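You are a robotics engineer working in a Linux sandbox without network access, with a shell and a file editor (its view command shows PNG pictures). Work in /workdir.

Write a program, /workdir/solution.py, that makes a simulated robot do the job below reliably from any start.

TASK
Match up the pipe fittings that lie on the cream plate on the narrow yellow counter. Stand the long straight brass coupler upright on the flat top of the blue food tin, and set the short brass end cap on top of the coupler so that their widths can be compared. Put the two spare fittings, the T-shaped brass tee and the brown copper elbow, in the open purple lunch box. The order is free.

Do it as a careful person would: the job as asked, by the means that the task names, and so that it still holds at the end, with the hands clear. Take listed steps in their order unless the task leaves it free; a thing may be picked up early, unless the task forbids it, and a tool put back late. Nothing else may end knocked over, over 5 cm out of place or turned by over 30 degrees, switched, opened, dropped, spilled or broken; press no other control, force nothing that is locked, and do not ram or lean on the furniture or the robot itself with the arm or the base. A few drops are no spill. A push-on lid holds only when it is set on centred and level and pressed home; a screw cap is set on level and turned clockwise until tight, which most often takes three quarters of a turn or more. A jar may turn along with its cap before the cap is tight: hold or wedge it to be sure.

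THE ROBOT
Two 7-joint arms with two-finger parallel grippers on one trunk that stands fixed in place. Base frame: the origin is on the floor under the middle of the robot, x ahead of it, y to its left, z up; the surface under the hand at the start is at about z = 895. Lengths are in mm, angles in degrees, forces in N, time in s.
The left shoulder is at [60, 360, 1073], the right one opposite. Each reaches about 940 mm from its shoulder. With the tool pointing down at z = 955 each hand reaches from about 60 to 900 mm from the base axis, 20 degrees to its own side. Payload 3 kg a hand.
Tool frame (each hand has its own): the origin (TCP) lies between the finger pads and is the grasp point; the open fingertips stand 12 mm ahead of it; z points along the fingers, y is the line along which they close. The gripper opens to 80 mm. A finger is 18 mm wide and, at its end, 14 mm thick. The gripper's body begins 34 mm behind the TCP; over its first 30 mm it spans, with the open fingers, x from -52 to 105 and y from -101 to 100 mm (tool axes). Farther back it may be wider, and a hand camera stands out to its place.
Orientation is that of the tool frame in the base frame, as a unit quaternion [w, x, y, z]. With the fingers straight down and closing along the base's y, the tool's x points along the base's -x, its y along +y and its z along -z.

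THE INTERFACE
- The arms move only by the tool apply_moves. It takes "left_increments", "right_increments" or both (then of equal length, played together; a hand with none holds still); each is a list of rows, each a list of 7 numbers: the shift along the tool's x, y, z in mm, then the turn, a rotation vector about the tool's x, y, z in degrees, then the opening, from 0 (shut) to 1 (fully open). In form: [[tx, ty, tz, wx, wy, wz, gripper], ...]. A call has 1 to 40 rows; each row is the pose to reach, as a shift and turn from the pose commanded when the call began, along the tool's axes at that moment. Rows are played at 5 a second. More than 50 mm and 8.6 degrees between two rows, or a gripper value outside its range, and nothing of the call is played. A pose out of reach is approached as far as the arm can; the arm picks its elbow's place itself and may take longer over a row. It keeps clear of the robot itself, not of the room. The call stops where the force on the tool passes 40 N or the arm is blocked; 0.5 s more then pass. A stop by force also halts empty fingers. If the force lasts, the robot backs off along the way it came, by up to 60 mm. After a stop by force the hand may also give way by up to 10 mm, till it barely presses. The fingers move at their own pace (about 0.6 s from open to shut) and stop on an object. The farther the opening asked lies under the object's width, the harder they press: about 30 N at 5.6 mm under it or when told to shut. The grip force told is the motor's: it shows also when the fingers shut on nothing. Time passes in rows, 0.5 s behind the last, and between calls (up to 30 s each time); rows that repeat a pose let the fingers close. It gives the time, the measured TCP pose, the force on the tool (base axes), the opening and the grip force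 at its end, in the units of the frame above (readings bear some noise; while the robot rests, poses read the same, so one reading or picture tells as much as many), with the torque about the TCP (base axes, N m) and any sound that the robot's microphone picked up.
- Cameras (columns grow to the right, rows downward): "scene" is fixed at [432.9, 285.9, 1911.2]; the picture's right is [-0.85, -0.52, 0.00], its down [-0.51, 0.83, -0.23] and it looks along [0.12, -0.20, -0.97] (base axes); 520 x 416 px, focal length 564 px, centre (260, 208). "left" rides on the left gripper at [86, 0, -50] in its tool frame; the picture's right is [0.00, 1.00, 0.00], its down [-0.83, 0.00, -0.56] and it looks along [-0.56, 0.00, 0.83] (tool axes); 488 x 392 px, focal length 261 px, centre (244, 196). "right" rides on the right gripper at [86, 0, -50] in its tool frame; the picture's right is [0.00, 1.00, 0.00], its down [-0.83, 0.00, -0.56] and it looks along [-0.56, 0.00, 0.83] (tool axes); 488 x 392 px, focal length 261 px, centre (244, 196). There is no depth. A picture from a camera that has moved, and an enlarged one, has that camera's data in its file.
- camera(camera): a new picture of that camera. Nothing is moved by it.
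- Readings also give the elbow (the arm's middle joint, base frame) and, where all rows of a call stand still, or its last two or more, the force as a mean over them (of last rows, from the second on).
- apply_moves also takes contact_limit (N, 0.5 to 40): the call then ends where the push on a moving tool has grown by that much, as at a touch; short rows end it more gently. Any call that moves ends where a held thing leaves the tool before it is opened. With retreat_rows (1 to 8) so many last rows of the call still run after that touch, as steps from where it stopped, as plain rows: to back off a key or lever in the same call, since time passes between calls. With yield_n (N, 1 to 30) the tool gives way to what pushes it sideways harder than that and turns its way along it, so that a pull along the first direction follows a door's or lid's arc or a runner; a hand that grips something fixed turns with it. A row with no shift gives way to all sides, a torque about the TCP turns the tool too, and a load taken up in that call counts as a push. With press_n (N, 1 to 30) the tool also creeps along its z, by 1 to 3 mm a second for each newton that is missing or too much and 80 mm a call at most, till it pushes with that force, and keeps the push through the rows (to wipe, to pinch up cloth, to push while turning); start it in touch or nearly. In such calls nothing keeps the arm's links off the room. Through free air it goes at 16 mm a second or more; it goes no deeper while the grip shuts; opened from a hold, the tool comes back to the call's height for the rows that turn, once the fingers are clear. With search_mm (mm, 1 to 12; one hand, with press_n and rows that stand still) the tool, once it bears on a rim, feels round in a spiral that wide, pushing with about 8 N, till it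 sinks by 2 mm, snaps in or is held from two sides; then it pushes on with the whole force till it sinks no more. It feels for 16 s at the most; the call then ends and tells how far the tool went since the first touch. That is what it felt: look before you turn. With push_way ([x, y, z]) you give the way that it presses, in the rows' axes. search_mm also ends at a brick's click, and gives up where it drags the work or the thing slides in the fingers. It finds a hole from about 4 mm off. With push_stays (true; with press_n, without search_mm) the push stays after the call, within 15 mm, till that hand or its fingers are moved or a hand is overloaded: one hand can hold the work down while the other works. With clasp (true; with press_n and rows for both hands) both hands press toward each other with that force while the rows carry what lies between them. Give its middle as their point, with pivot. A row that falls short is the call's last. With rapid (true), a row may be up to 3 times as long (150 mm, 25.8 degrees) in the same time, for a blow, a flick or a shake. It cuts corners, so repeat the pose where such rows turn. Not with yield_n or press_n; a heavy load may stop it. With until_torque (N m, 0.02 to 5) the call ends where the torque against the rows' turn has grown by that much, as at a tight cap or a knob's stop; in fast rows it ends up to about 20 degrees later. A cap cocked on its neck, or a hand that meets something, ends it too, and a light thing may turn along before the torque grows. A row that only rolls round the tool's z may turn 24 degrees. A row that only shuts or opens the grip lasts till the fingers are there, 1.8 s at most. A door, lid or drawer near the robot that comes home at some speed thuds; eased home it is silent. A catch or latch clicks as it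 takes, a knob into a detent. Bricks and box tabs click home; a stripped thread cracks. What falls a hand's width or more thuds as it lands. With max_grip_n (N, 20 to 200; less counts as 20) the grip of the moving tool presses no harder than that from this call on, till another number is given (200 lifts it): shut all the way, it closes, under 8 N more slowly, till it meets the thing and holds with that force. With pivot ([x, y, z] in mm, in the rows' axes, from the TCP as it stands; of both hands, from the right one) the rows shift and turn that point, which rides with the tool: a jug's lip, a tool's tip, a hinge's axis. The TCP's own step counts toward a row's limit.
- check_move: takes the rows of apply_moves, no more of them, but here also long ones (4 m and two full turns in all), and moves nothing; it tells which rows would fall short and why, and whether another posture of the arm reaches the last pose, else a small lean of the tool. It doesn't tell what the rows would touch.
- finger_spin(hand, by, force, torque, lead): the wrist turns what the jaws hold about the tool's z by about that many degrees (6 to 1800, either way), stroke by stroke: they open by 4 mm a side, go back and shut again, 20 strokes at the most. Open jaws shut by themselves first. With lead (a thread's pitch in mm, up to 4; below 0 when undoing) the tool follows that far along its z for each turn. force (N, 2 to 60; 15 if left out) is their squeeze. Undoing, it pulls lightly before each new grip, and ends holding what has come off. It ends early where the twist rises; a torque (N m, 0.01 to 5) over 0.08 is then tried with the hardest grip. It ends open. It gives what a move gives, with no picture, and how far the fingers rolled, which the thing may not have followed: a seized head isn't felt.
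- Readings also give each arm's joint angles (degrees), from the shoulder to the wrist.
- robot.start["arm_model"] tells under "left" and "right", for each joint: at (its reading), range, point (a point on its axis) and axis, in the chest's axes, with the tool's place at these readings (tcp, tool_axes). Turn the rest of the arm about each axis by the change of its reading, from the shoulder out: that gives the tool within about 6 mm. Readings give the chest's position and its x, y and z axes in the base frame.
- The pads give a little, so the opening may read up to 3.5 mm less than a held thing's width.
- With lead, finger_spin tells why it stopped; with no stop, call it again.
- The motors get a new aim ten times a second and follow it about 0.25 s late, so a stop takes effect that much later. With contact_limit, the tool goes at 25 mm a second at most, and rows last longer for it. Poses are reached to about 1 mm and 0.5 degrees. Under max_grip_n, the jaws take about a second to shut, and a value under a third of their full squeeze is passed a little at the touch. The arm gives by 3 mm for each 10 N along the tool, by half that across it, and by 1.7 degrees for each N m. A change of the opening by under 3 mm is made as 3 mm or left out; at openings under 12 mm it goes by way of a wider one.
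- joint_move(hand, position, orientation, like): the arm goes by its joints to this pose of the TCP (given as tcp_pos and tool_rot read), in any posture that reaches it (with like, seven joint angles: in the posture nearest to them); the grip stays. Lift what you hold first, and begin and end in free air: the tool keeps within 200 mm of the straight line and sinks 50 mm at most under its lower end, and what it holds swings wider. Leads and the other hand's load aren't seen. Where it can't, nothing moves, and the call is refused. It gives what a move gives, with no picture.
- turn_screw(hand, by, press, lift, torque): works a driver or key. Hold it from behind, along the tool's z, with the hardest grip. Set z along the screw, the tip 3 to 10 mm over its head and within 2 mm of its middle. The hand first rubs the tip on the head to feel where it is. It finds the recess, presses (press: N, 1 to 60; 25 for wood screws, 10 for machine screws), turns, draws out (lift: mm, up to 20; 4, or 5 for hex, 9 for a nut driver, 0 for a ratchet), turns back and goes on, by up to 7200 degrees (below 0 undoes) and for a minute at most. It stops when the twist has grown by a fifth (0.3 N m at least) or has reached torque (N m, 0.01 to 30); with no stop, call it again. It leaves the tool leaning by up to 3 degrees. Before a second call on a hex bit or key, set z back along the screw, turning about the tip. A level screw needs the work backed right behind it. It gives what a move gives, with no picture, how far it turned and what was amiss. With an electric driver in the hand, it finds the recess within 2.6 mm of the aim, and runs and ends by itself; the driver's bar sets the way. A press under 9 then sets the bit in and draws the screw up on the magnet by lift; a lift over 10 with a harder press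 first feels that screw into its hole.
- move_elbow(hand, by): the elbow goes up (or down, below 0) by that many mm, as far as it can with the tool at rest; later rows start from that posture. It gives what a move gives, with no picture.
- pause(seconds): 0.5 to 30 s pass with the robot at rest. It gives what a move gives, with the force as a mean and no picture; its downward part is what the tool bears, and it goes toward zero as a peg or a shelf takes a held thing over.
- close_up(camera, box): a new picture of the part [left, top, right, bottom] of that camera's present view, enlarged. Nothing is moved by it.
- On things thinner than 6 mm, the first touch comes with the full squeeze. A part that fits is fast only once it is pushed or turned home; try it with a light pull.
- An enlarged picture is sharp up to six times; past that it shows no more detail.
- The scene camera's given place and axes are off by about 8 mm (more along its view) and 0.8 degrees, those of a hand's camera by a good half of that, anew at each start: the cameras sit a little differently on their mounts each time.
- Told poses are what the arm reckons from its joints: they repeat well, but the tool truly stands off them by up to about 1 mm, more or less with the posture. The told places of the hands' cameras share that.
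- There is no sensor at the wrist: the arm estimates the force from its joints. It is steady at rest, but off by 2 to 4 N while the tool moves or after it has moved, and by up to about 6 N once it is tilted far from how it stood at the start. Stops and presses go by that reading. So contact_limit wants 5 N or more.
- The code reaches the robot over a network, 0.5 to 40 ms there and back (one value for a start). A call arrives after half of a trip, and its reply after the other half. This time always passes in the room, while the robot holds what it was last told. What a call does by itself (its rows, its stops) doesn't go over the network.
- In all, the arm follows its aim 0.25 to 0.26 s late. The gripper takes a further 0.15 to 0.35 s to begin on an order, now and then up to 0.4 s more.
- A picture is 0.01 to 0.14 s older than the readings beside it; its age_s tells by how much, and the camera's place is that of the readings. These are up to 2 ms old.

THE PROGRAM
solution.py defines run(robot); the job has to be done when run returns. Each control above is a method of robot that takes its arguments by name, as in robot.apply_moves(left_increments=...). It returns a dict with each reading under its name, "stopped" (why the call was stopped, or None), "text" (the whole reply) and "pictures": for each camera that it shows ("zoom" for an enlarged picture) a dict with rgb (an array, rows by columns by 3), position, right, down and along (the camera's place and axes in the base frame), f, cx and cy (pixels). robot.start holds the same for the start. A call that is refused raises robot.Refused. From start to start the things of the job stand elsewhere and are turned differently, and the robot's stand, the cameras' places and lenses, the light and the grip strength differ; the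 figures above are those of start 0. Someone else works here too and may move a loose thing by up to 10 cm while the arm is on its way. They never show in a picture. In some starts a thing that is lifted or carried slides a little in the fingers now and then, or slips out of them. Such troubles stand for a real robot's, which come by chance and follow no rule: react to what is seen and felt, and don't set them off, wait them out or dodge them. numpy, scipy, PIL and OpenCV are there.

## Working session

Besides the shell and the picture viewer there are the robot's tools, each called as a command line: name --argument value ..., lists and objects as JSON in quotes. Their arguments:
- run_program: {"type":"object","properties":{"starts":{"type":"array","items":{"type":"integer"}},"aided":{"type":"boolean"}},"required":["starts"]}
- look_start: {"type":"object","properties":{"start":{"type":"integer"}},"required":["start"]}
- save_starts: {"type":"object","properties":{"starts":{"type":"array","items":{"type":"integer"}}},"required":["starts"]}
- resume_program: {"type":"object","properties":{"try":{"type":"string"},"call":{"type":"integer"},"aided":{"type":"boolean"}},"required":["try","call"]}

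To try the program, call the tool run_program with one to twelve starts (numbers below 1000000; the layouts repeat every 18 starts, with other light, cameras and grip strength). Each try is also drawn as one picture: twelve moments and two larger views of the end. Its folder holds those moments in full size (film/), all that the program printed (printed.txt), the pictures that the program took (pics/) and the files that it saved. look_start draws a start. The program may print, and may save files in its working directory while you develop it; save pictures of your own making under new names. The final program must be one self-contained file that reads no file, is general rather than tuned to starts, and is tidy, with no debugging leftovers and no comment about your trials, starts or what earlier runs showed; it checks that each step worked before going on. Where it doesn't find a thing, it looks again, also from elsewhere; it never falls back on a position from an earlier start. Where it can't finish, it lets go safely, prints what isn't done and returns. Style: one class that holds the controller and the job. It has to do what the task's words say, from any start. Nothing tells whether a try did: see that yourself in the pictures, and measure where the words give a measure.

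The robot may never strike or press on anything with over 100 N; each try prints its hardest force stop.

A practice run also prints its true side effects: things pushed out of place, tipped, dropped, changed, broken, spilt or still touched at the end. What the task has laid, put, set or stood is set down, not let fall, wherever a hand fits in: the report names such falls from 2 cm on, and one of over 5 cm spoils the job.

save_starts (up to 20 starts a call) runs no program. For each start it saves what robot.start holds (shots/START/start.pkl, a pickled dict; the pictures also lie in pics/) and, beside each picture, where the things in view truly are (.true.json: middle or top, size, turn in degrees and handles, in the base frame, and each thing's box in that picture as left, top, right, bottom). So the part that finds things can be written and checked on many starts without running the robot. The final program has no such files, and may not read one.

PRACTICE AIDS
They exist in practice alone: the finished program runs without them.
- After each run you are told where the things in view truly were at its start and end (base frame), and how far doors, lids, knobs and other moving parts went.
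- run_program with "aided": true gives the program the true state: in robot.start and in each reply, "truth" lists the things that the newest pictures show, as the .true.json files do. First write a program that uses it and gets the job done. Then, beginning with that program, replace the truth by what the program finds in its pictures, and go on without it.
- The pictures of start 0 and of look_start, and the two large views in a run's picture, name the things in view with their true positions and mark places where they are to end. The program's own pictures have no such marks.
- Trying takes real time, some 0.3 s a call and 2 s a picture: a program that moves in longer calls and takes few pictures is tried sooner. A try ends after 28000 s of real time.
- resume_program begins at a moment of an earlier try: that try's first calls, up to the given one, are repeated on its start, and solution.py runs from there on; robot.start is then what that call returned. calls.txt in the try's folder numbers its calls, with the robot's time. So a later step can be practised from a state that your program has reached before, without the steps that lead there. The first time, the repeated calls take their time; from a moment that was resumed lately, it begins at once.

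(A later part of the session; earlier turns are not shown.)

```bash
cd /workdir && python3 ev.py 024 && wc -l job.py && awk 'length>120' job.py | wc -l && cat runs/024_start5114/log.txt | head -150
```

```text
024_start56 cour capr> capr teel> teel elbl> elbl
024_start5007 cour capr> capr teel> teel elbl> elbl
     slide cap [-0.2 -0.6  2.5] @87
024_start5015 cour capr> capr teel> teel elbl> elbl
024_start5021 cour capr> capr teel> teel elbl> elbl
024_start5044 cour capr> capr teel> teel elbl> elbl
024_start5083 cour capr> capr teel> teel elbl> elbl
024_start5089 cour capr> capr teel> teel elbl> elbl
     slide cap [0.1 0.5 3. ] @87
     slide elbow [-0.2  0.1  3.7] @212
024_start5093 cour capr> capr teel> teel elbl> elbl
024_start5114 cour capr> capr capr capr teel> teel elbl> elbl capr capr
     err coupler [-8.2 -0.5 -0.2] @100
     err coupler [-8.1 -0.7 -0.1] @128
     err coupler [-8.3 -0.5 -0.2] @156
     err coupler [-8.3 -0.5 -0.2] @276
     err coupler [-8.4 -0.6 -0.3] @304
024_start5137 cour capr> capr teel> teel elbl> elbl
1400 job.py
0
STEP survey
1 1.4 r 4 [ 480.3 -310.4 1200.     0.4   14.9] op 79.9 0.1 F [0.0, 0.5, -0.6]   
2 2.5 l 3 [ 479.9  190.  1200.4    0.    14.9] op 79.9 0.0 F [1.0, -0.9, -0.8]   
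4 3.8 l 4 [ 479.3  310.2 1199.8   -0.    15.1] op 79.9 0.1 F [0.0, -1.9, -0.7]   
cal left True [-0.3 -4.9 13.1 -0.2] [101.1 100.7  98.2]
counter 784.0 {1: inf, -1: inf} plate:None tin:None box[691.7 287.3 899. ]e[2.7 0.3]
7 5.4 r 4 [ 480.7 -189.9 1199.4   -0.2   14.9] op 79.9 0.1 F [-2.2, -1.1, -0.2]   
9 6.8 r 4 [ 479.3 -310.  1200.1    0.2   15.3] op 79.9 0.1 F [0.0, -0.3, 0.5]   
cal right True [ 4.  -6.8  2.7 -0. ] [106.5  99.2  94.4]
counter 776.0 {1: inf, -1: inf} plate[671.3 -57.7 900. ]e[-2.7 -7.7] tin[ 632.5 -362.8  995. ]e[-2.5 -0.8] box[691.7 287.3 899. ]e[2.7 0.3]
12 9.6 r 10 [ 612.4  -57.7 1088.3   -0.3   12.1] op 79.9 0.1 F [-0.1, 0.0, 1.5]   
13 10.4 r 1 [ 611.3  -58.3 1090.4   -0.2   11.6] op 79.9 0.1 F [-0.2, -0.3, 0.6]   
15   SEE plate[673.3 -51.2 900. ]e[-0.7 -1.2] elbow[709.6 -81.4 908.5]t1e[-1.4 -1.4 -0.5] cap[635.5 -11.2 907.1]t1e[ 0.5 -1.2 -1.9] tee[647.6 -79.  909.8]t1e[-0.4 -1.  -1.2] coupler[714.4 -11.3 920.2]t2e[-0.6 -1.3 -0.8] | cou0.92 cou0.62 cou1.01 cou0.99 cou0.82 cou0.11 cou1.12 cou0.30 cou0.16 cou0.34
counter 776.0 {1: np.float64(448.0534135073484), -1: np.float64(581.1163560748805)} plate[673.3 -51.2 900. ]e[-0.7 -1.2] tin[ 632.5 -362.8  995. ]e[-2.5 -0.8] box[691.7 287.3 899. ]e[2.7 0.3]
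STEP coupler
WAY coupler right None 0.6s
21 15.1 r 6 [713.8 -12.2 965.5  29.4  11.9] op 35.3 0.0 F [0.0, 0.0, -0.3]   
22   SEE coupler[713.9 -11.4 920.5]t0e[-1.1 -1.4 -0.5] | cou0.05
23 15.8 r 1 [712.4 -11.4 961.5  30.   12.1] op 35.3 0.1 F [0.8, -1.2, -0.1]   
24 17.8 r 7 [712.6 -12.6 931.6  29.4  12.3] op 35.3 0.0 F [1.6, 0.6, -0.3] 8  
25   SEE coupler[714.3 -11.1 920.4]t0e[-0.7 -1.1 -0.6] | cou0.14
26 18.9 r 1 [712.7 -12.7 931.8  29.4  12.3] op 23.8 35.9 F [1.6, 0.8, -0.1]   
27 19.8 r 2 [712.6 -12.9 950.9  29.4  12.1] op 23.8 36.4 F [0.7, -0.1, -2.3]   
28   SEE LOAD coupler[714.3 -11.8 939.4]t1e[-0.7 -1.8 -0.6] [ 0.4  0.1 11.7] | cou0.15 cou0.48 cou0.35 cou0.28 cou0.35 cou0.28
29 21.3 r 3 [ 712.4  -12.4 1053.    29.4   12.1] op 23.8 36.1 F [-0.4, 0.7, -2.2]   
30 24.4 r 13 [ 606.3 -362.2 1091.2   -0.    12.2] op 23.8 35.9 F [-0.3, 1.2, -2.4]   
32   SEE tin[ 633.7 -362.4  995. ]e[-1.3 -0.4] LOAD coupler[ 608.9 -361.9 1079.5]t1e[-0.1  0.1 -0.5] [-0.1  0.3 12. ] | cou0.16 cou0.51 cou0.33 cou0.27 cou0.33 cou0.29
34 25.8 r 2 [ 631.6 -362.3 1042.1    0.1   11.1] op 23.8 36.0 F [0.4, 0.1, -2.9]   
36   SEE tin[ 633.5 -362.4  995. ]e[-1.5 -0.4] LOAD coupler[ 634. -362. 1030.]t0e[-1. -1. -1.]T1 [-0.1  0.3 12.3] | cou0.16 cou0.35 cou0.34 cou0.29 cou0.34 cou0.28
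38 27.1 r 1 [ 631.6 -363.6 1041.5    0.    11.1] op 23.8 35.7 F [0.5, -0.7, -2.4]   
39 29.6 r 11 [ 630.3 -362.2 1027.1    0.1   11.1] op 23.8 35.9 F [-0.5, 0.2, 0.6] 6 stopped in row 10 (right hand): the force on the tool changed by as much as was asked; the commanded pose now  
40 30.7 r 1 [ 630.3 -362.2 1027.1    0.1   11.1] op 34.9 0.1 F [-0.2, 0.4, 0.1]   
41 31.8 r 3 [ 630.3 -362.9 1061.9   -0.3   11.1] op 34.9 0.1 F [0.1, -2.4, -0.6]   
42 32.8 r 2 [ 607.8 -362.1 1095.6    0.3   12.1] op 34.9 0.0 F [0.2, -1.5, -1.0]   
44   SEE tin[ 633.6 -362.6  995. ]e[-1.4 -0.6] coupler[ 631.5 -361.9 1016. ]t0e[-1.5 -0.9  0. ] | cou0.16
STEP cap
45 35.5 r 10 [ 614.3  -51.  1089.5   -0.4   11.9] op 34.9 0.0 F [0.9, -1.0, 0.6]   
47   SEE plate[672.9 -51.2 900. ]e[-1.1 -1.2] elbow[709.2 -81.1 908.3]t1e[-1.8 -1.1 -0.7] cap[635.  -11.3 907.1]t2e[ 0.  -1.3 -1.9] tee[647.2 -79.  909.7]t1e[-0.8 -1.  -1.3] | cap0.14 tee0.14 elb0.03
WAY cap right [669.5 -22.5 900. ] 1.0s
54 39.2 r 9 [638.7 -12.7 957.5 -29.8   0.3] op 38.9 0.0 F [0.1, 1.1, -1.3]   
55   SEE cap[636.1 -11.  907. ]t1e[ 1.1 -1.  -2. ] | cap0.10
56 40.0 r 1 [640.2 -14.2 951.1 -29.4  -0.5] op 38.9 0.1 F [0.4, 1.1, 0.3]   
57 41.7 r 6 [641.3 -13.3 921.3 -29.4   0.2] op 38.9 0.0 F [0.0, 0.6, 0.1] 8  
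58   SEE cap[636.2 -11.  907.1]t2e[ 1.2 -1.  -1.9] | cap0.10
59 42.9 r 1 [641.3 -13.2 921.4 -29.4   0.2] op 26.6 36.1 F [0.1, 0.8, 0.5]   
61 43.7 r 1 [641.  -13.5 937.5 -29.4   0.2] op 26.6 35.4 F [-1.3, -0.5, -0.7]   
62 44.6 r 2 [674.1 -24.8 938.3 -30.    2.1] op 26.6 35.9 F [-0.8, 0.2, -1.7]   
63 45.3 r 1 [673.6 -24.9 928.6 -29.9   2. ] op 26.6 35.6 F [-0.2, -0.5, 0.2]   
64   SEE elbow[710.3 -80.8 908.3]t1e[-0.7 -0.8 -0.7] LOAD cap[669.1 -21.7 914.2]t2e[ 0.1 -0.7 -1.8]T2 [ 6.   0.6 14.2] | cap0.03 cap0.03 elb0.08
66 46.2 r 1 [674.5 -25.8 927.8 -30.3  -0.1] op 26.6 36.2 F [-1.1, 1.5, -0.5]   
67 47.8 r 7 [675.  -26.  921.3 -30.3  -0.1] op 26.6 36.4 F [0.6, 0.8, 0.8] 6 stopped in row 5 (right hand): the force on the tool changed by as much as was asked; the commanded pose now l 
68 48.9 r 1 [674.9 -26.  921.3 -30.3  -0.1] op 37.4 0.2 F [0.2, 0.8, 0.6]   
69 50.0 r 3 [674.1 -26.5 955.9 -30.3  -0.1] op 37.4 0.1 F [1.5, -1.1, -0.6]   
70 51.8 r 5 [ 613.8  -50.6 1090.8    0.1   12. ] op 37.4 0.1 F [-0.2, -1.8, -0.3]   
72   SEE plate[673.3 -50.8 900. ]e[-0.7 -0.8] elbow[709.5 -80.9 908.5]t0e[-1.5 -0.9 -0.5] tee[647.4 -78.7 909.8]t1e[-0.6 -0.7 -1.2] cap[669.3 -22.5 907.1]t0e[-0.7 -0.5 -1.9] | cap0.19 tee0.12 elb0.04
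STEP cap
WAY cap right None 0.2s
77 53.9 r 5 [668.8 -22.  948.2  30.5   5.8] op 37.4 0.1 F [-0.7, -0.2, -1.9]   
78   SEE cap[669.5 -23.  907.1]t1e[-0.5 -1.  -1.9] | cap0.04
79 54.7 r 1 [669.3 -23.4 943.2  29.5   6.3] op 37.4 0.1 F [0.3, -1.3, -0.2]   
80 56.4 r 6 [668.6 -23.1 914.   29.5   6. ] op 37.4 0.1 F [0.0, -0.9, -2.6] 8  
81   SEE cap[669.3 -22.9 907.2]t1e[-0.7 -0.9 -1.8] | cap0.04
82 57.6 r 1 [668.6 -23.2 914.   29.5   6. ] op 27.0 36.9 F [0.1, -0.9, -2.7]   
83 58.5 r 2 [668.6 -23.1 933.3  29.3   5.6] op 27.0 36.3 F [0.7, -0.8, -2.0]   
84   SEE LOAD cap[669.2 -22.7 926.6]t2e[-0.8 -0.7 -2.4] [-0.1  0.   6.7] | cap0.03 cap0.03
85 60.2 r 5 [ 668.3  -23.5 1076.3   29.3    5.7] op 27.0 36.0 F [0.7, 0.4, -0.8]   
86 63.1 r 12 [ 606.  -362.3 1094.3   -0.5   12.1] op 27.0 35.7 F [-0.9, 0.8, 0.1]   
88   SEE tin[ 633.4 -362.8  995. ]e[-1.6 -0.8] coupler[ 630.7 -362.3 1016.1]t1e[-2.3 -1.3  0.1] LOAD cap[ 607.4 -362.6 1088.1]t3e[-0.6 -0.6 -1.9]T6 [-0.1 -0.3  6.3] | cap0.04 cap0.23 cou0.16
90 64.3 r 2 [ 629.3 -362.1 1065.7    0.4    8.5] op 27.0 35.9 F [-0.1, -0.7, -0.3]   
92   SEE tin[ 634. -362.  995.]e[-1. -0.] coupler[ 632.  -361.7 1016.1]t0e[-1.  -0.7  0.1] LOAD cap[ 630.8 -361.5 1060. ]t0e[-0.2 -0.5 -2. ]T3 [-0.6  0.5  5.8] | cap0.03 cap0.22 cou0.03
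94 65.3 r 1 [ 630.7 -361.6 1066.2   -0.2    9.2] op 27.0 36.2 F [0.1, -0.7, -0.6]   
95 68.0 r 12 [ 630.4 -362.3 1051.3    0.2    8.9] op 27.0 36.1 F [-0.2, 0.4, 1.1] 6 stopped in row 11 (right hand): the force on the tool changed by as much as was asked; the commanded pose now  
96 68.9 r 1 [ 630.4 -362.3 1051.3    0.2    8.9] op 38.2 0.1 F [0.1, 0.3, 0.2]   
97 70.0 r 3 [ 630.5 -362.3 1086.     0.2    8.9] op 38.2 0.0 F [-0.2, 0.1, -0.2]   
98 71.0 r 2 [ 607.5 -361.9 1125.6   -0.    11.8] op 38.2 0.1 F [0.1, -0.6, -1.2]   
100   SEE tin[ 633.9 -362.2  995. ]e[-1.1 -0.2] cap[ 631.  -361.9 1044.8]t0e[-1.   0.1 -1.2] coupler[ 624.8 -361.5 1015.8]t1e[-8.2 -0.5 -0.2] | cou0.46 cap0.04 couinf couinf couinf couinf
STEP cap
WAY cap right None 0.8s
105 73.2 r 2 [ 629.8 -361.4 1085.7   -0.1    5.8] op 38.2 0.0 F [0.2, -1.5, 0.1]   
106   SEE cap[ 631.3 -361.9 1044.5]t0e[-0.7  0.1 -1.5] coupler[ 631.9 -361.8 1016.2]t1e[-1.1 -0.8  0.2] | cou0.28 cap0.03
107 74.0 r 1 [ 630.7 -362.5 1080.7    0.4    6.1] op 38.2 0.3 F [-0.9, 0.0, -0.2]   
108 75.7 r 6 [ 630.9 -361.7 1050.5    0.3    6.2] op 38.2 0.1 F [-0.6, -0.7, -1.3] 8  
109   SEE coupler[ 631.9 -361.8 1016.2]t1e[-1.1 -0.8  0.2] cap[ 631.3 -361.9 1044.5]t0e[-0.7  0.1 -1.5] | cou0.02 cap0.02
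110 76.9 r 1 [ 630.9 -361.7 1050.5    0.3    6.2] op 27.0 35.6 F [-0.6, -0.6, -1.3]   
111 77.8 r 2 [ 630.9 -361.8 1070.9    0.3    6.2] op 27.0 36.2 F [0.0, -0.3, -0.6]   
112   SEE coupler[ 631.8 -361.8 1015.8]t0e[-1.2 -0.8 -0.2] LOAD cap[ 632.4 -361.5 1064.1]t2e[-0.6 -0.5 -1.9] [-0.8  0.3  6.9] | cap0.04 cap0.04 cou0.04
113 78.7 r 1 [ 630.8 -361.8 1077.2    0.3    6.1] op 27.0 35.8 F [0.3, -0.4, -0.6]   
114 79.6 r 2 [ 607.5 -361.9 1095.9    0.    12. ] op 27.0 36.5 F [0.4, 0.8, -1.0]   
116   SEE tin[ 633.8 -362.4  995. ]e[-1.2 -0.4] coupler[ 630.8 -361.9 1016.4]t2e[-2.2 -0.9  0.4] LOAD cap[ 609.3 -361.6 1089.6]t3e[-0.7 -0.6 -1.4]T6 [-0.4  0.3  6.5] | cap0.05 cap0.09 cou0.15
118 80.8 r 2 [ 629.3 -362.1 1065.7    0.1    8.8] op 27.0 36.1 F [0.7, -0.8, -0.8]   
120   SEE tin[ 633.8 -362.3  995. ]e[-1.2 -0.3] coupler[ 631.7 -361.6 1016.1]t0e[-1.3 -0.6  0.1] LOAD cap[ 630.6 -361.5 1059.9]t0e[-0.4 -0.5 -1.1]T3 [-0.4  0.6  5.9] | cap0.03 cap0.18 cou0.03
122 81.8 r 1 [ 630.3 -361.9 1067.1   -0.     8.9] op 27.0 35.8 F [-0.5, 0.4, -1.1]   
123 84.5 r 12 [ 630.3 -362.2 1051.2   -0.6    8.8] op 27.0 36.5 F [0.5, -1.4, -0.4] 6 stopped in row 11 (right hand): the force on the tool changed by as much as was asked; the commanded pose now  
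124 85.4 r 1 [ 630.3 -362.1 1051.1   -0.6    8.8] op 38.2 0.1 F [0.5, -1.3, -0.8]   
125 86.5 r 3 [ 629.8 -362.2 1085.9   -0.6    8.8] op 38.2 0.1 F [-1.4, 0.0, -1.2]   
126 87.5 r 2 [ 606.6 -361.4 1125.1    0.2   12.2] op 38.2 0.0 F [0.0, -0.7, 0.3]   
128   SEE tin[ 633.5 -362.3  995. ]e[-1.5 -0.3] cap[ 630.5 -362.1 1044.9]t0e[-1.5 -0.1 -1.1] coupler[ 624.9 -361.7 1015.9]t2e[-8.1 -0.7 -0.1] | cou0.45 cap0.04 couinf couinf couinf couinf
STEP cap
WAY cap right None 0.8s
133 89.8 r 2 [ 630.1 -362.5 1086.3   -0.7    5.7] op 38.2 0.1 F [-0.7, -1.0, 0.6]   
134   SEE cap[ 631.  -361.8 1044.6]t0e[-1.   0.2 -1.4] | cou0.56 cap0.02
135 90.6 r 1 [ 630.1 -361.8 1081.    -0.8    5.8] op 38.2 0.1 F [-1.7, 1.0, -1.3]   
136 92.5 r 7 [ 630.5 -362.  1050.8   -0.3    6.1] op 38.2 0.0 F [-1.0, 0.1, -1.1] 8  
137   SEE cap[ 631.  -361.8 1044.6]t0e[-1.   0.2 -1.4] coupler[ 632.  -361.9 1016. ]t0e[-1.  -0.9 -0. ] | cou0.02 cap0.02
138 93.7 r 1 [ 630.5 -362.  1050.6   -0.3    6.1] op 27.0 35.9 F [-1.0, 0.0, -1.1]   
139 94.6 r 2 [ 630.4 -361.7 1070.9   -0.3    6.1] op 27.0 36.1 F [-1.1, -0.5, -1.5]   
140   SEE coupler[ 631.5 -361.8 1015.7]t0e[-1.5 -0.8 -0.3] LOAD cap[ 631.8 -361.4 1064.3]t2e[-0.2 -0.4 -1.7] [-0.7  0.3  6.7] | cap0.04 cap0.03 cou0.05
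141 95.5 r 1 [ 630.6 -361.7 1076.5   -0.3    6.1] op 27.0 35.8 F [-0.1, -0.2, -1.0]   
142 96.5 r 2 [ 606.8 -361.8 1096.1   -0.1   11.9] op 27.0 36.4 F [-0.3, 0.6, -1.1]   
144   SEE tin[ 633.5 -362.5  995. ]e[-1.5 -0.5] coupler[ 630.7 -361.8 1016.4]t1e[-2.3 -0.8  0.4] LOAD cap[ 608.4 -361.6 1090.1]t3e[-0.6 -0.6 -1.9]T6 [-0.3  0.2  6.2] | cap0.05 cap0.58 cou0.15
146 97.8 r 2 [ 628.9 -362.4 1067.    -0.     9.1] op 27.0 35.9 F [-1.8, 0.5, -0.6]   
148   SEE tin[ 634.  -362.4  995. ]e[-1.  -0.4] coupler[ 631.7 -362.1 1015.5]t0e[-1.3 -1.1 -0.5] LOAD cap[ 630.9 -362.3 1059.9]t0e[-1.1 -0.3 -2.1]T3 [-0.9  0.1  7.4] | cap0.04 cap0.04 cou0.04
150 98.7 r 1 [ 629.6 -362.3 1066.3   -0.     9.1] op 27.0 36.0 F [0.0, 0.3, -0.6]   
151 101.5 r 12 [ 629.8 -361.7 1051.    -0.     8.9] op 27.0 35.8 F [-0.1, -0.2, 0.7] 6 stopped in row 11 (right hand): the force on the tool changed by as much as was asked; the commanded pose now  
152 102.6 r 1 [ 629.8 -361.7 1050.9   -0.     8.9] op 38.2 0.2 F [-0.1, -0.1, 0.1]   
153 103.7 r 3 [ 630.  -362.  1085.9   -0.     8.9] op 38.2 0.1 F [-0.4, -0.3, -0.6]   
154 104.7 r 2 [ 606.1 -361.5 1124.2   -0.1   12.2] op 38.2 0.1 F [0.5, 0.0, 0.5]   
156   SEE tin[ 633.9 -362.3  995. ]e[-1.1 -0.3] cap[ 630.8 -361.7 1044.5]t0e[-1.2 -0.7 -1.5] coupler[ 624.7 -361.5 1015.8]t1e[-8.3 -0.5 -0.2] | cou0.46 cap0.03 couinf couinf couinf couinf
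STEP tee
157 106.6 r 5 [ 479.7 -310.6 1199.2   -0.1   15.3] op 38.2 0.0 F [-0.3, -0.9, -1.0]   
158 109.8 l 13 [ 612.5  -51.3 1091.1    0.2   12.1] op 79.9 0.1 F [-0.6, -0.4, -0.6]   
160   SEE plate[676.7 -49.8 900. ]e[2.7 0.2] elbow[713.  -80.  909.1]t0e[2.  1.  0.1] tee[650.1 -78.1 910.3]t0e[ 2.1 -0.1 -0.7] | tee0.07 elb0.03
WAY tee left [658.5 -64.5 900. ] 1.5s
167 113.1 l 5 [651.4 -78.9 955.2  -0.9 -11.9] op 51.1 0.1 F [1.0, -0.5, 0.7]   
168   SEE tee[648.8 -78.3 909.9]t0e[ 0.8 -0.3 -1.1] | tee0.06
169 113.9 l 1 [650.3 -77.9 951.5  -0.4 -11.9] op 51.1 0.0 F [0.6, 0.0, 0.5]   
170 115.8 l 7 [649.8 -78.5 920.8  -0.3 -11.9] op 51.1 0.1 F [1.9, 0.1, 0.4] 8  
171   SEE tee[648.9 -78.  909.9]t1e[ 0.9 -0.  -1.1] | tee0.12
172 117.3 l 1 [649.9 -78.4 920.8  -0.3 -11.9] op 40.7 35.6 F [2.1, 0.2, 0.4]   
174 118.2 l 1 [649.8 -78.7 929.9  -0.4 -12.4] op 40.7 36.3 F [0.0, -0.3, -0.9]   
175 119.0 l 1 [659.4 -64.1 930.1  -0.9 -11.2] op 40.7 35.7 F [0.2, 0.4, -1.6]   
176 119.8 l 1 [659.4 -64.1 928.1  -0.9 -11.2] op 40.7 36.4 F [0.3, 0.2, -1.1]   
177   SEE LOAD tee[659.  -63.8 916.5]t2e[ 2.   0.2 -1.5]T1 [-1.9  0.3 11.4] | tee0.11 tee0.13
179 120.6 l 1 [658.6 -65.1 927.7  -0.5  -9.5] op 40.7 35.9 F [1.0, -0.4, -1.0]   
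180 122.5 l 7 [659.1 -65.3 922.   -0.4  -9.5] op 40.7 35.7 F [1.0, 0.2, 0.3] 6 stopped in row 7 (left hand): the force on the tool changed by as much as was asked; the commanded pose now li 
181 123.4 l 1 [659.1 -65.3 921.9  -0.4  -9.5] op 51.5 0.0 F [1.0, 0.0, 0.0]   
182 124.5 l 3 [658.1 -65.3 957.   -0.4  -9.5] op 51.5 0.0 F [0.2, -0.3, -0.5]   
183 126.2 l 5 [ 615.8  -50.5 1089.9   -0.2   12.2] op 51.5 0.0 F [0.4, -0.5, -0.9]   
185   SEE plate[676.4 -49.8 900. ]e[2.4 0.2] elbow[712.9 -79.8 909.1]t0e[1.9 1.2 0.1] tee[659.5 -64.9 910. ]t0e[ 2.5  0.1 -1. ] | tee0.08 elb0.02
STEP tee
WAY tee left None 0.2s
190 128.3 l 5 [658.3 -65.6 950.4  -0.9  -0.2] op 51.5 0.0 F [1.8, -0.2, 0.5]   
191   SEE elbow[712.9 -79.8 909.1]t0e[1.9 1.2 0.1] tee[659.  -65.3 910. ]t1e[ 2.  -0.3 -1. ] | tee0.09 elb0.01
192 129.2 l 1 [659.6 -65.1 946.4  -0.3  -0.1] op 51.5 0.0 F [0.7, -0.4, 1.2]   
193 131.1 l 7 [659.3 -64.4 916.1  -0.3   0.2] op 51.5 0.1 F [-0.6, 0.1, 0.7] 8  
194   SEE tee[658.  -65.  910.3]t1e[ 1.  -0.  -0.7] | tee0.05
195 132.8 l 1 [659.3 -64.3 916.2  -0.3   0.2] op 40.7 35.6 F [-0.9, 0.0, 0.3]   
196 133.8 l 2 [659.4 -64.3 936.   -0.3   0.2] op 40.7 36.1 F [1.0, -0.8, -0.9]   
197   SEE LOAD tee[658.1 -64.2 929.8]t1e[ 1.1  0.8 -1.2]T1 [1.3 0.2 6.2] | tee0.05 tee0.06 elbinf elbinf
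198 134.9 l 2 [659.6 -64.9 988.6  -0.3   0.2] op 40.7 36.1 F [0.4, 0.1, -0.8]   
```

```bash
cd /workdir && sed -n 1,480p job.py
```

```text
"""Stand the coupler on the tin, set the cap on the coupler, and put the tee and the elbow in the lunch box.

Lengths are in mm and angles in degrees. A hand's pose is (x, y, z, yaw, tilt) in the base frame: the fingers
always close along a level line, at yaw 0 along the base's y, and a tilt above 0 then points them forward.
Things are found by fitting their shapes to the hand cameras' pictures, and moves are planned on a height map.
"""
import itertools
from types import SimpleNamespace as Record

import cv2
import numpy as np
from scipy.optimize import least_squares, minimize
from scipy.spatial.transform import Rotation

X, Y, Z = np.eye(3)


def altered(record, **changes):
    return Record(**{**vars(record), **changes})


# ---------------------------------------------------------------------------------------------- geometry

def turn(axis, angle):
    return Rotation.from_rotvec(axis * angle, degrees=True).as_matrix()


def rotation_vector(rot):
    return Rotation.from_matrix(rot).as_rotvec(degrees=True)


def align(source, target):
    """The shortest turn that takes one direction to another."""
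    return Rotation.align_vectors([target], [source])[0].as_matrix()


def tool_axes(pose):
    return turn(Z, pose[3]) @ turn(Y, 180 - pose[4])


def raised(pose, height):
    return pose + [0, 0, height, 0, 0]


def prism(sides, radius, low, high):
    angles = np.radians(30 + np.arange(sides) * 360 / sides)
    return np.array([[radius * np.cos(a), radius * np.sin(a), z] for z in (low, high) for a in angles])


def rounded_bar(low, high, radius):
    """The corner points of a box with rounded edges."""
    points = []
    for signs in itertools.product((-1, 1), repeat=3):
        corner = np.where(np.array(signs) > 0, high, low) - radius * np.array(signs)
        for way in list(itertools.product((0, 1), repeat=3))[1:]:
            points.append(corner + radius * np.multiply(way, signs) / np.linalg.norm(way))
    return np.array(points)


def rounded_rectangle(half, radius, z):
    angles = np.radians(np.arange(7.5, 360, 15))
    ways = np.c_[np.cos(angles), np.sin(angles)]
    return np.c_[np.sign(ways) * (half - radius) + radius * ways, np.full(len(ways), z)]


def lattice(low, high, spacing):
    """Points spread over the faces of a box."""
    ticks = [np.linspace(a, b, int(np.ceil((b - a) / spacing)) + 1) for a, b in zip(low, high)]
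    points = np.array(list(itertools.product(*ticks)))
    return points[(np.isclose(points, low) | np.isclose(points, high)).any(1)]


def level_grid(xs, ys, z):
    return np.stack(np.broadcast_arrays(xs[:, None], ys, z), -1)


def project(view, points):
    local = (points - view.origin) @ view.axes
    return np.clip(view.centre + view.focal * local[..., :2] / np.maximum(local[..., 2:], 10), -5000, 5000)


def cast(view, pixel, z):
    """The point at height z that this pixel shows."""
    ray = view.axes @ np.append((pixel - view.centre) / view.focal, 1)
    return view.origin + ray * (z - view.origin[2]) / min(ray[2], -0.05)


def sample(view, image, points):
    """The image's values at a grid of points in the room; 0 outside the picture."""
    pixels = (project(view, points) - 0.5).astype(np.float32)
    return cv2.remap(image, pixels[..., 0], pixels[..., 1], cv2.INTER_LINEAR)


def fill(hulls, shape):
    """A mask of the union of convex hulls."""
    mask = np.zeros(shape[:2], np.uint8)
    for points in hulls:
        corners = cv2.convexHull(points.astype(np.float32)) - 0.5
        cv2.fillConvexPoly(mask, np.round(corners * 16).astype(np.int32), 1, shift=4)
    return mask > 0


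def disc(radius):
    return cv2.getStructuringElement(cv2.MORPH_ELLIPSE, (2 * radius + 1,) * 2)


def morph(mask, operation, radius):
    size = 2 * max(1, round(radius)) + 1
    return cv2.morphologyEx(mask.astype(np.uint8), operation, np.ones((size, size), np.uint8)) > 0


def widened(mask, radius):
    return morph(mask, cv2.MORPH_DILATE, radius)


def blobs(mask, least):
    """The outlines of a mask's patches of at least so many pixels, largest first."""
    outlines = cv2.findContours(mask.astype(np.uint8), cv2.RETR_EXTERNAL, cv2.CHAIN_APPROX_NONE)[0]
    return sorted((o[:, 0] for o in outlines if cv2.contourArea(o) >= least), key=cv2.contourArea, reverse=True)


def filled(outlines, shape):
    return cv2.drawContours(np.zeros(shape[:2], np.uint8), outlines, -1, 1, cv2.FILLED) > 0


def centroid(mask):
    return np.argwhere(mask).mean(0)[::-1] + 0.5


def signed_distance(hulls, points):
    """How far points lie outside the union of convex hulls in the plane."""
    nearest = np.full(len(points), np.inf)
    for hull in hulls:
        corners = hull[cv2.convexHull(hull.astype(np.float32), returnPoints=False)[:, 0]]
        normals = (np.roll(corners, -1, 0) - corners)[:, ::-1] * [1, -1]
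        normals /= np.linalg.norm(normals, axis=1, keepdims=True) + 1e-12
        nearest = np.minimum(nearest, (points @ normals.T - (corners * normals).sum(1)).max(1))
    return nearest


def soften(errors):
    """Residuals under which a gross error weighs little more than a middling one."""
    return np.sign(errors) * np.sqrt(np.log1p(errors ** 2))


def descend(cost, start, step):
    simplex = start + np.vstack([np.zeros(len(start)), step * np.eye(len(start))])
    return minimize(cost, start, method="Nelder-Mead", options=dict(initial_simplex=simplex, xatol=0.2, fatol=np.inf))


# ---------------------------------------------------------------------------------------------- the things

COUNTER_TOP, COUNTER_DEPTH = 895.0, 220.0     # the depth runs from the front edge to the dark line at the back
RAIL_TOP, DOOR_GAP = 907.0, 30.0              # the doors' rail and the doors stand behind that line
PLATE_RADIUS, PLATE_RIM = 114.5, 916.0       # of the dark line on its rim
PLATE_PROFILE = ([68, 74, 80, 86, 100, 112], [900, 907.5, 911, 912.7, 916, 919])
TIN_RADIUS, TIN_TOP = 33.0, 995.0
TIN_BANDS = ((902, 938, True), (938, 968.5, False), (968.5, 990, True), (990, 995, False))    # from, to, blue
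BOX_HALF, BOX_RIM = np.array([57.5, 87.5]), 943.0
BOX_FLOOR_HALF, BOX_FLOOR = np.array([45.0, 75.0]), 899.0


def grip(point, axis, width, cost=0.0, slack=7.5):
    """A way to hold a fitting, in its own frame; the fingers may take it up to `slack` higher."""
    return Record(point=np.array(point, float), axis=axis, width=width, cost=cost, slack=slack)


def level_ways(*angles):
    return [turn(Z, angle) @ X for angle in angles]


FLATS, CORNERS = level_ways(0, 60, 120), level_ways(30, 90, 150)
HEXAGON_FACES = [Z, -Z, *level_ways(*range(0, 360, 60))]
ELBOW_FACES = [Z, -Z, *level_ways(90, 180, -36)]

# base: what the fitting is to end on or in; mark: a dark disc on its +z end; faces: the directions that can be up
# at rest; rests: one of each kind of them; parts: the corners of its convex parts.
FITTINGS = {
    "coupler": dict(
        base="tin", copper=False, mark=None, faces=HEXAGON_FACES, rests=[Z, X],
        parts=[prism(6, 13.86, -21, -9), prism(12, 10.4, -9, 9), prism(6, 13.86, 9, 21)],
        grips=[grip([0, 0, z], axis, 24) for z in (-5, 5) for axis in FLATS] + [grip([0, 0, 0], Z, 42, 3, 11)]
        + [grip([0, 0, z], axis, 27.7, 10, 4) for z in (-13, 13) for axis in CORNERS]),
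    "cap": dict(
        base="coupler", copper=False, mark=prism(10, 10, 8.2, 9.8), faces=HEXAGON_FACES, rests=[Z, X],
        parts=[prism(6, 16.05, -8.2, 8.2)],
        grips=[grip(aside * np.cross(Z, axis), axis, 27.8, 0.3 * abs(aside), 9.5)
               for axis in FLATS for aside in (0, -5, 5)] + [grip([0, 0, 0], Z, 17.5, 3)]
        + [grip([0, 0, z], axis, 32, 10, 4) for z in (-4, 4) for axis in CORNERS]),
    "tee": dict(
        base="box", copper=False, mark=None, faces=[Z, -Z, *level_ways(90, -35, -145)], rests=[Z, *level_ways(90, -35)],
        parts=[rounded_bar([-23.7, -20.2, -11], [23.7, 1, 11], 7.2),
               rounded_bar([-10.6, -10, -11], [10.6, 20, 11], 7.2)],
        grips=[grip([0, 0, 0], Y, 40.3), grip([0, -9.6, 0], X, 47.4), grip([0, 14, 0], X, 21.2, 7),
               grip([0, -4, 0], Z, 22)]),
    "elbow": dict(
        base="box", copper=True, mark=None, faces=ELBOW_FACES, rests=ELBOW_FACES,
        parts=[rounded_bar([-15.2, -18.4, -9], [15.4, -0.8, 9], 6.4),
               rounded_bar([-1.5, -18.4, -9], [15.4, 17.9, 9], 6.4)],
        grips=[grip([7, 0, 0], Y, 36.3), grip([0, -9.6, 0], X, 30.6), grip([3, -4, 0], Z, 18),
               grip([-16, -9.6, 0], Y, 17.6, 4), grip([-18, -9.6, 0], Y, 17.6, 6), grip([7, 14, 0], X, 16.9, 4)]),
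}

# ---------------------------------------------------------------------------------------------- the robot

SIDES = {"left": 1, "right": -1}
SHOULDER = np.array([60.0, 360.0, 1073.0])
WRIST_LENGTH, WRIST_OFFSET = 207.0, 88.0
EASY_REACH, FULL_REACH = 685.0, 712.0         # from the shoulder to the wrist's centre
YAW_RANGE = {"left": (-145, 175), "right": (-80, 240)}
GRASP_TILTS = (-45, -35, -25, -12, 0, 6, 12, 18, 27)
FULL_OPENING, FINGER_PLAY = 80.0, 11.0

# Points on the hand in the tool frame; a finger's are counted from its inner face.
PAD = lattice([-9, 0, -6], [9, 14, 11.5], 4.7)
SHANK = np.array([[x, y, z] for z, back in ((-11, 17), (-16, 20), (-21, 23), (-26, 26), (-34, 26))
                  for x in (-10, 0, 10) for y in np.linspace(0, back, 4)])
BODY = np.vstack([
    lattice([-22, -101, -100], [22, 101, -34], 15),
    lattice([-55, -17, -82], [-28, 17, -45], 15),
    lattice([22, -15, -100], [80, 15, -70], 15),
    lattice([-13, -13, -13], [13, 13, 13], 13) @ turn(Y, -34).T + [89, 0, -65],
    lattice([-45, -92, -160], [45, 92, -115], 31),
    *[prism(16, 55, z, z - 25) for z in range(-105, -300, -50)]])
PAD_CENTRE, PAD_AREA = np.array([0.0, 5.2, 2.2]), 338.0     # of a pad's dark patch as its hand's camera sees it

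MAP_X, MAP_Y = np.arange(450.5, 950, dtype=np.float32), np.arange(-649.5, 650, dtype=np.float32)
ROOM_COLOUR = np.array([1.0, 0.94, 0.755])    # the middling hue of the counter and the doors in a picture without cast
EDGE_BLUR = 0.8      # pixels by which blur makes a step in warmth seem to lie inside the metal
MOST_TRIES = 12      # for each fitting
SETBACK = 4          # tries that it costs when a fitting is not found or cannot be taken


class FittingsJob:
    def __init__(self, robot):
        self.robot = robot
        self.reading = robot.start
        self.load = None                    # the fitting in a hand, with its place in the tool frame
        self.handlings = 0                  # counts grasps and releases, to tell fresh sightings from old ones
        self.back = np.inf                  # x of the dark line at the back of the counter
        self.ends = {1: np.inf, -1: np.inf}     # how far the free counter runs to the left and to the right
        self.opening = dict.fromkeys(SIDES, FULL_OPENING)
        self.cameras = {hand: self.read_camera(hand) for hand in SIDES}
        self.pieces = [Record(name=name, pos=None, rot=None, seen=-1, tries=0, shifted=False, balked=[], **model)
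                       for name, model in FITTINGS.items()]
        self.holders = [Record(name=name, pos=None, yaw=0.0) for name in ("plate", "tin", "box")]
        self.plate, self.tin, self.box = self.holders
        self.things = {thing.name: thing for thing in self.pieces + self.holders}

    # ------------------------------------------------------------------------------------------ the job

    def run(self):
        self.attempt("survey", self.survey)
        while not self.load and (piece := self.next_piece()) is not None:
            self.attempt(piece.name, self.deal_with, piece)
            for _ in range(3):
                if self.load:
                    self.attempt(piece.name, self.let_go)
        for hand in SIDES:
            self.attempt("parking", self.park, hand)
        undone = [piece for piece in self.pieces if not self.is_done(piece)]
        for piece in undone:
            print(f"Not done: the {piece.name} is not {'in' if piece.base == 'box' else 'on'} the {piece.base}.")
        if not undone:
            print("Done: the coupler stands on the tin with the cap on it; the tee and the elbow are in the box.")

    def attempt(self, what, step, *args):
        """Run a step; if it fails, say why."""
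        try:
            step(*args)
        except (RuntimeError, self.robot.Refused) as trouble:
            print(f"{what}: {trouble}")

    def next_piece(self):
        """A fitting that is not in its place, the troublesome ones last; else one not seen since the last release."""
        pieces = [piece for piece in self.pieces if piece.tries < MOST_TRIES]
        pieces.sort(key=lambda piece: piece.tries // SETBACK)
        coupler_stands = self.is_done(self.things["coupler"])
        due = [piece for piece in pieces if not self.is_done(piece) and (coupler_stands or piece.base != "coupler")]
        unchecked = [piece for piece in pieces if self.is_done(piece) and piece.seen < self.handlings]
        return next(iter(due + unchecked), None)

    def is_done(self, piece):
        base = self.things[piece.base]
        if piece.pos is None or base.pos is None or (self.load and self.load.piece is piece):
            return False
        if base is self.box:
            return self.box_margin(*piece.pos[:2]) > 10 and piece.pos[2] < BOX_RIM
        if base is self.tin:
            level, tolerance = TIN_TOP, 18
        elif self.is_done(base):
            level, tolerance = self.extent(base)[1], 5
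        else:
            return False
        return (abs(piece.rot[2, 2]) > 0.95 and abs(self.extent(piece)[0] - level) < 8
                and np.linalg.norm((piece.pos - base.pos)[:2]) < tolerance)

    def survey(self):
        """Calibrate the cameras, and find the holders, the counter's bounds and the fittings."""
        views = {}
        for hand in SIDES:
            self.use(hand)
            self.travel(hand, self.parking(hand) - [0, 120 * SIDES[hand], 0, 0, 0])
            pictures = [self.robot.start["pictures"][hand]["rgb"], self.look(hand).rgb]
            self.park(hand)
            pictures.append(self.look(hand).rgb)
            self.balance(hand, pictures)
            if not self.calibrate(hand, pictures):
                print(f"The {hand} camera could not be calibrated; its data are taken as given.")
            views[hand] = self.look(hand)
            self.find_holders(views[hand])
            self.find_back(views[hand])
        for hand, view in views.items():
            self.find_end(view, SIDES[hand])
        self.find_back(self.look(self.locate(self.plate)))

    def deal_with(self, piece):
        """Bring a fitting to its place, or first to where it can be taken well, and look at the outcome."""
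        piece.tries += 1
        base = self.things[piece.base]
        if base.pos is None and not self.search(base, "right"):
            self.put_off(piece, f"the {base.name} is not to be found")
        hand = "left" if base.pos[1] > (0 if self.plate.pos is None else self.plate.pos[1]) else "right"
        if (piece.pos is None or piece.seen < self.handlings) and not self.search(piece, hand):
            self.put_off(piece, "it is not to be found")
        if self.is_done(piece):
            return
        way = self.choose_way(hand, piece)
        if not way:
            self.put_off(piece, "it lies where the hands cannot take it")
        hand, stopover = way
        self.pick(hand, piece, stopover)
        self.put(stopover and self.loosened(stopover))
        piece.shifted = stopover is not None
        self.locate(piece, hand)

    @staticmethod
    def put_off(piece, why):
        """Leave a fitting until the others have had their turn."""
        piece.tries += SETBACK
        piece.seen = -1
        raise RuntimeError(why)

    def approach(self, hand, piece, goal):
        """Bring the open hand over a fitting, see it from there and give the pose at which to take it."""
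        self.use(hand)
        for _ in range(4):
            plan = self.plan_grasp(hand, piece, goal)
            if plan is None:
                raise RuntimeError("no way to take it")
            piece.balked.append(plan.pose)
            self.travel(hand, raised(plan.pose, 35), opening=plan.opening)
            pos, rot = piece.pos, piece.rot
            if piece not in self.observe(hand, [pos], 40, holders=False):
                piece.seen = -1
                raise RuntimeError("it is no longer where it was")
            drift, twist = (piece.pos - pos) * [1, 1, 0], rotation_vector(piece.rot @ rot.T)
            if np.linalg.norm(drift) < 6 and np.linalg.norm(twist) < 8:
                if self.lies_on(piece, self.plate):     # a camera's error is the same for the plate
                    self.displace(self.plate, drift, without=piece)
                pose = np.r_[pos + drift + turn(Z, twist[2]) @ (plan.pose[:3] - pos), plan.pose[3:] + [twist[2], 0]]
                self.carry(hand, raised(pose, 30))
                return pose
            piece.balked.pop()
        raise RuntimeError("it does not stay in one place")

    def pick(self, hand, piece, stopover):
        pose = self.approach(hand, piece, stopover or self.goal(piece))
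        for _ in range(2):
            if self.move(hand, pose, step=5, contact_limit=8):
                break
        self.handlings += 1
        expected = piece.pos
        seen = piece in self.observe(hand, [expected], 40, holders=False)
        if self.pose(hand)[2] > pose[2] + 3 or np.linalg.norm(piece.pos - expected) > 5:
            self.withdraw(hand)
            raise RuntimeError("the fingers did not come round it")

        for _ in range(3):
            self.set_opening(hand, 0)
            if self.reading[hand + "_grasp_force"] > 10:
                break
        origin, axes = self.frame(hand)
        self.load = Record(hand=hand, piece=piece, pos=(piece.pos - origin) @ axes, rot=axes.T @ piece.rot)
        holds = self.possible_holds()
        if not holds:
            self.release()
            raise RuntimeError("the fingers did not close on it squarely")
        self.load.pos, self.load.rot = holds[0]
        piece.balked.clear()
        if stopover is None or not seen:
            self.carry(hand, raised(self.pose(hand), 20), step=15)
            if piece not in self.observe(hand, [piece.pos], 40, holders=False) and not seen:
                raise RuntimeError("it is not seen to sit in the fingers")
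        if stopover is None and self.bite() < 5:
            raise RuntimeError("it hangs too low in the fingers to be carried")

    def put(self, stopover=None):
        """Set the load down at its goal or at a stopover, and let go only once it is felt to bear there."""
        hand, piece = self.load.hand, self.load.piece
        base = self.things[piece.base]
        if stopover is None:
            self.locate(base, hand)
        plan, last_touch, second_looks = None, np.inf, 2
        for _ in range(10):
            goal = stopover or self.goal(piece)
            options = self.release_options(hand, self.load, goal, self.relief(without=piece), former=plan)
            plan = next((option for option in options[:8] if self.in_reach(hand, option.pose)), None)
            if plan is None:
                raise RuntimeError("no way to set it down")
            height = self.pose(hand)[2] - plan.pose[2]
            if self.is_at(hand, raised(plan.pose, np.clip(height, -3, goal.hover + 3))):
                self.carry(hand, raised(plan.pose, max(height, 0)))
                touched = self.lower(hand, plan.pose)
                height = self.pose(hand)[2] - plan.pose[2]
                if touched and (height < 3 or (height < 12 and abs(self.pose(hand)[2] - last_touch) < 1.5)):
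                    self.release()
                    return
                last_touch = self.pose(hand)[2]
                if not touched or height > 12:
                    self.carry(hand, raised(plan.pose, goal.hover + 10), step=15)
            else:
                self.travel(hand, raised(plan.pose, goal.hover), gap=min(goal.hover, 25))
            seen = self.observe(hand, [piece.pos, plan.place], 35, holders=stopover is None)
            if stopover is None and base not in seen and second_looks:
                second_looks -= 1
                self.locate(base, hand)
        raise RuntimeError("it does not come to rest where it should")

    def lower(self, hand, pose):
        """Go down to a little under the pose; tell whether the load touched."""
        if self.pose(hand)[2] > pose[2] + 20 and not self.move(hand, raised(pose, 14), step=5, contact_limit=7):
            return True
        return not self.move(hand, raised(pose, -8), step=2, contact_limit=6)

    def release(self):
        hand = self.load.hand
        self.load = None
        self.handlings += 1
        wanted = min(self.reading[hand + "_opening"] + FINGER_PLAY, FULL_OPENING)
        for _ in range(3):
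            self.set_opening(hand, wanted)
            if self.reading[hand + "_opening"] > wanted - 3:
                break
        self.withdraw(hand)

    def let_go(self):
        """Set the load down on a free spot near by: level if that can be done, else as it is held."""
        hand, piece = self.load.hand, self.load.piece
        places = np.array(self.free_places(piece))
        try:
            self.put(Record(places=places, costs=np.arange(len(places)), rot=None, hover=6,
                            ups=[(self.settled(piece, piece.rot)[2], 0)]))
        except (RuntimeError, self.robot.Refused):
            if self.load:
                pose = self.pose(hand) + [*(places[0] - [*piece.pos[:2], self.extent(piece)[0]]), 0, 0]
                self.travel(hand, raised(pose, 40))
                self.lower(hand, pose)
                self.release()

    # ------------------------------------------------------------------------------------------ planning

    def goal(self, piece):
        """Where a fitting may be set down: places with their costs, and the ways of it that may point up."""
        base = self.things[piece.base]
        if base is self.box:
            spots = np.array(list(itertools.product((-8, 0, 8), range(-48, 49, 6), [BOX_FLOOR])))
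            places = spots @ turn(Z, base.yaw).T + base.pos * [1, 1, 0]
            costs = 0.06 * abs(abs(spots[:, :2]) - [0, 36]).sum(1) + 0.004 * (places[:, 1] - places[:, 1].min())
            return Record(places=places, costs=costs, ups=[(self.settled(piece, piece.rot)[2], 0)], rot=None, hover=80)
        if base is not self.tin and not self.is_done(base):
            raise RuntimeError(f"the {base.name} does not stand on the tin")
        level = TIN_TOP if base is self.tin else self.extent(base)[1]
        return Record(places=np.append(base.pos[:2], level)[None], costs=np.zeros(1),
                      ups=[(Z, 0), (-Z, 0 if piece.mark is None else 3)], rot=None, hover=14)

    @staticmethod
    def stopover(place, rot):
        """A goal on level ground, at which a fitting is to lie turned just so."""
        return Record(places=place[None], costs=np.zeros(1), ups=[(rot[2], 0)], rot=rot, hover=6)
```

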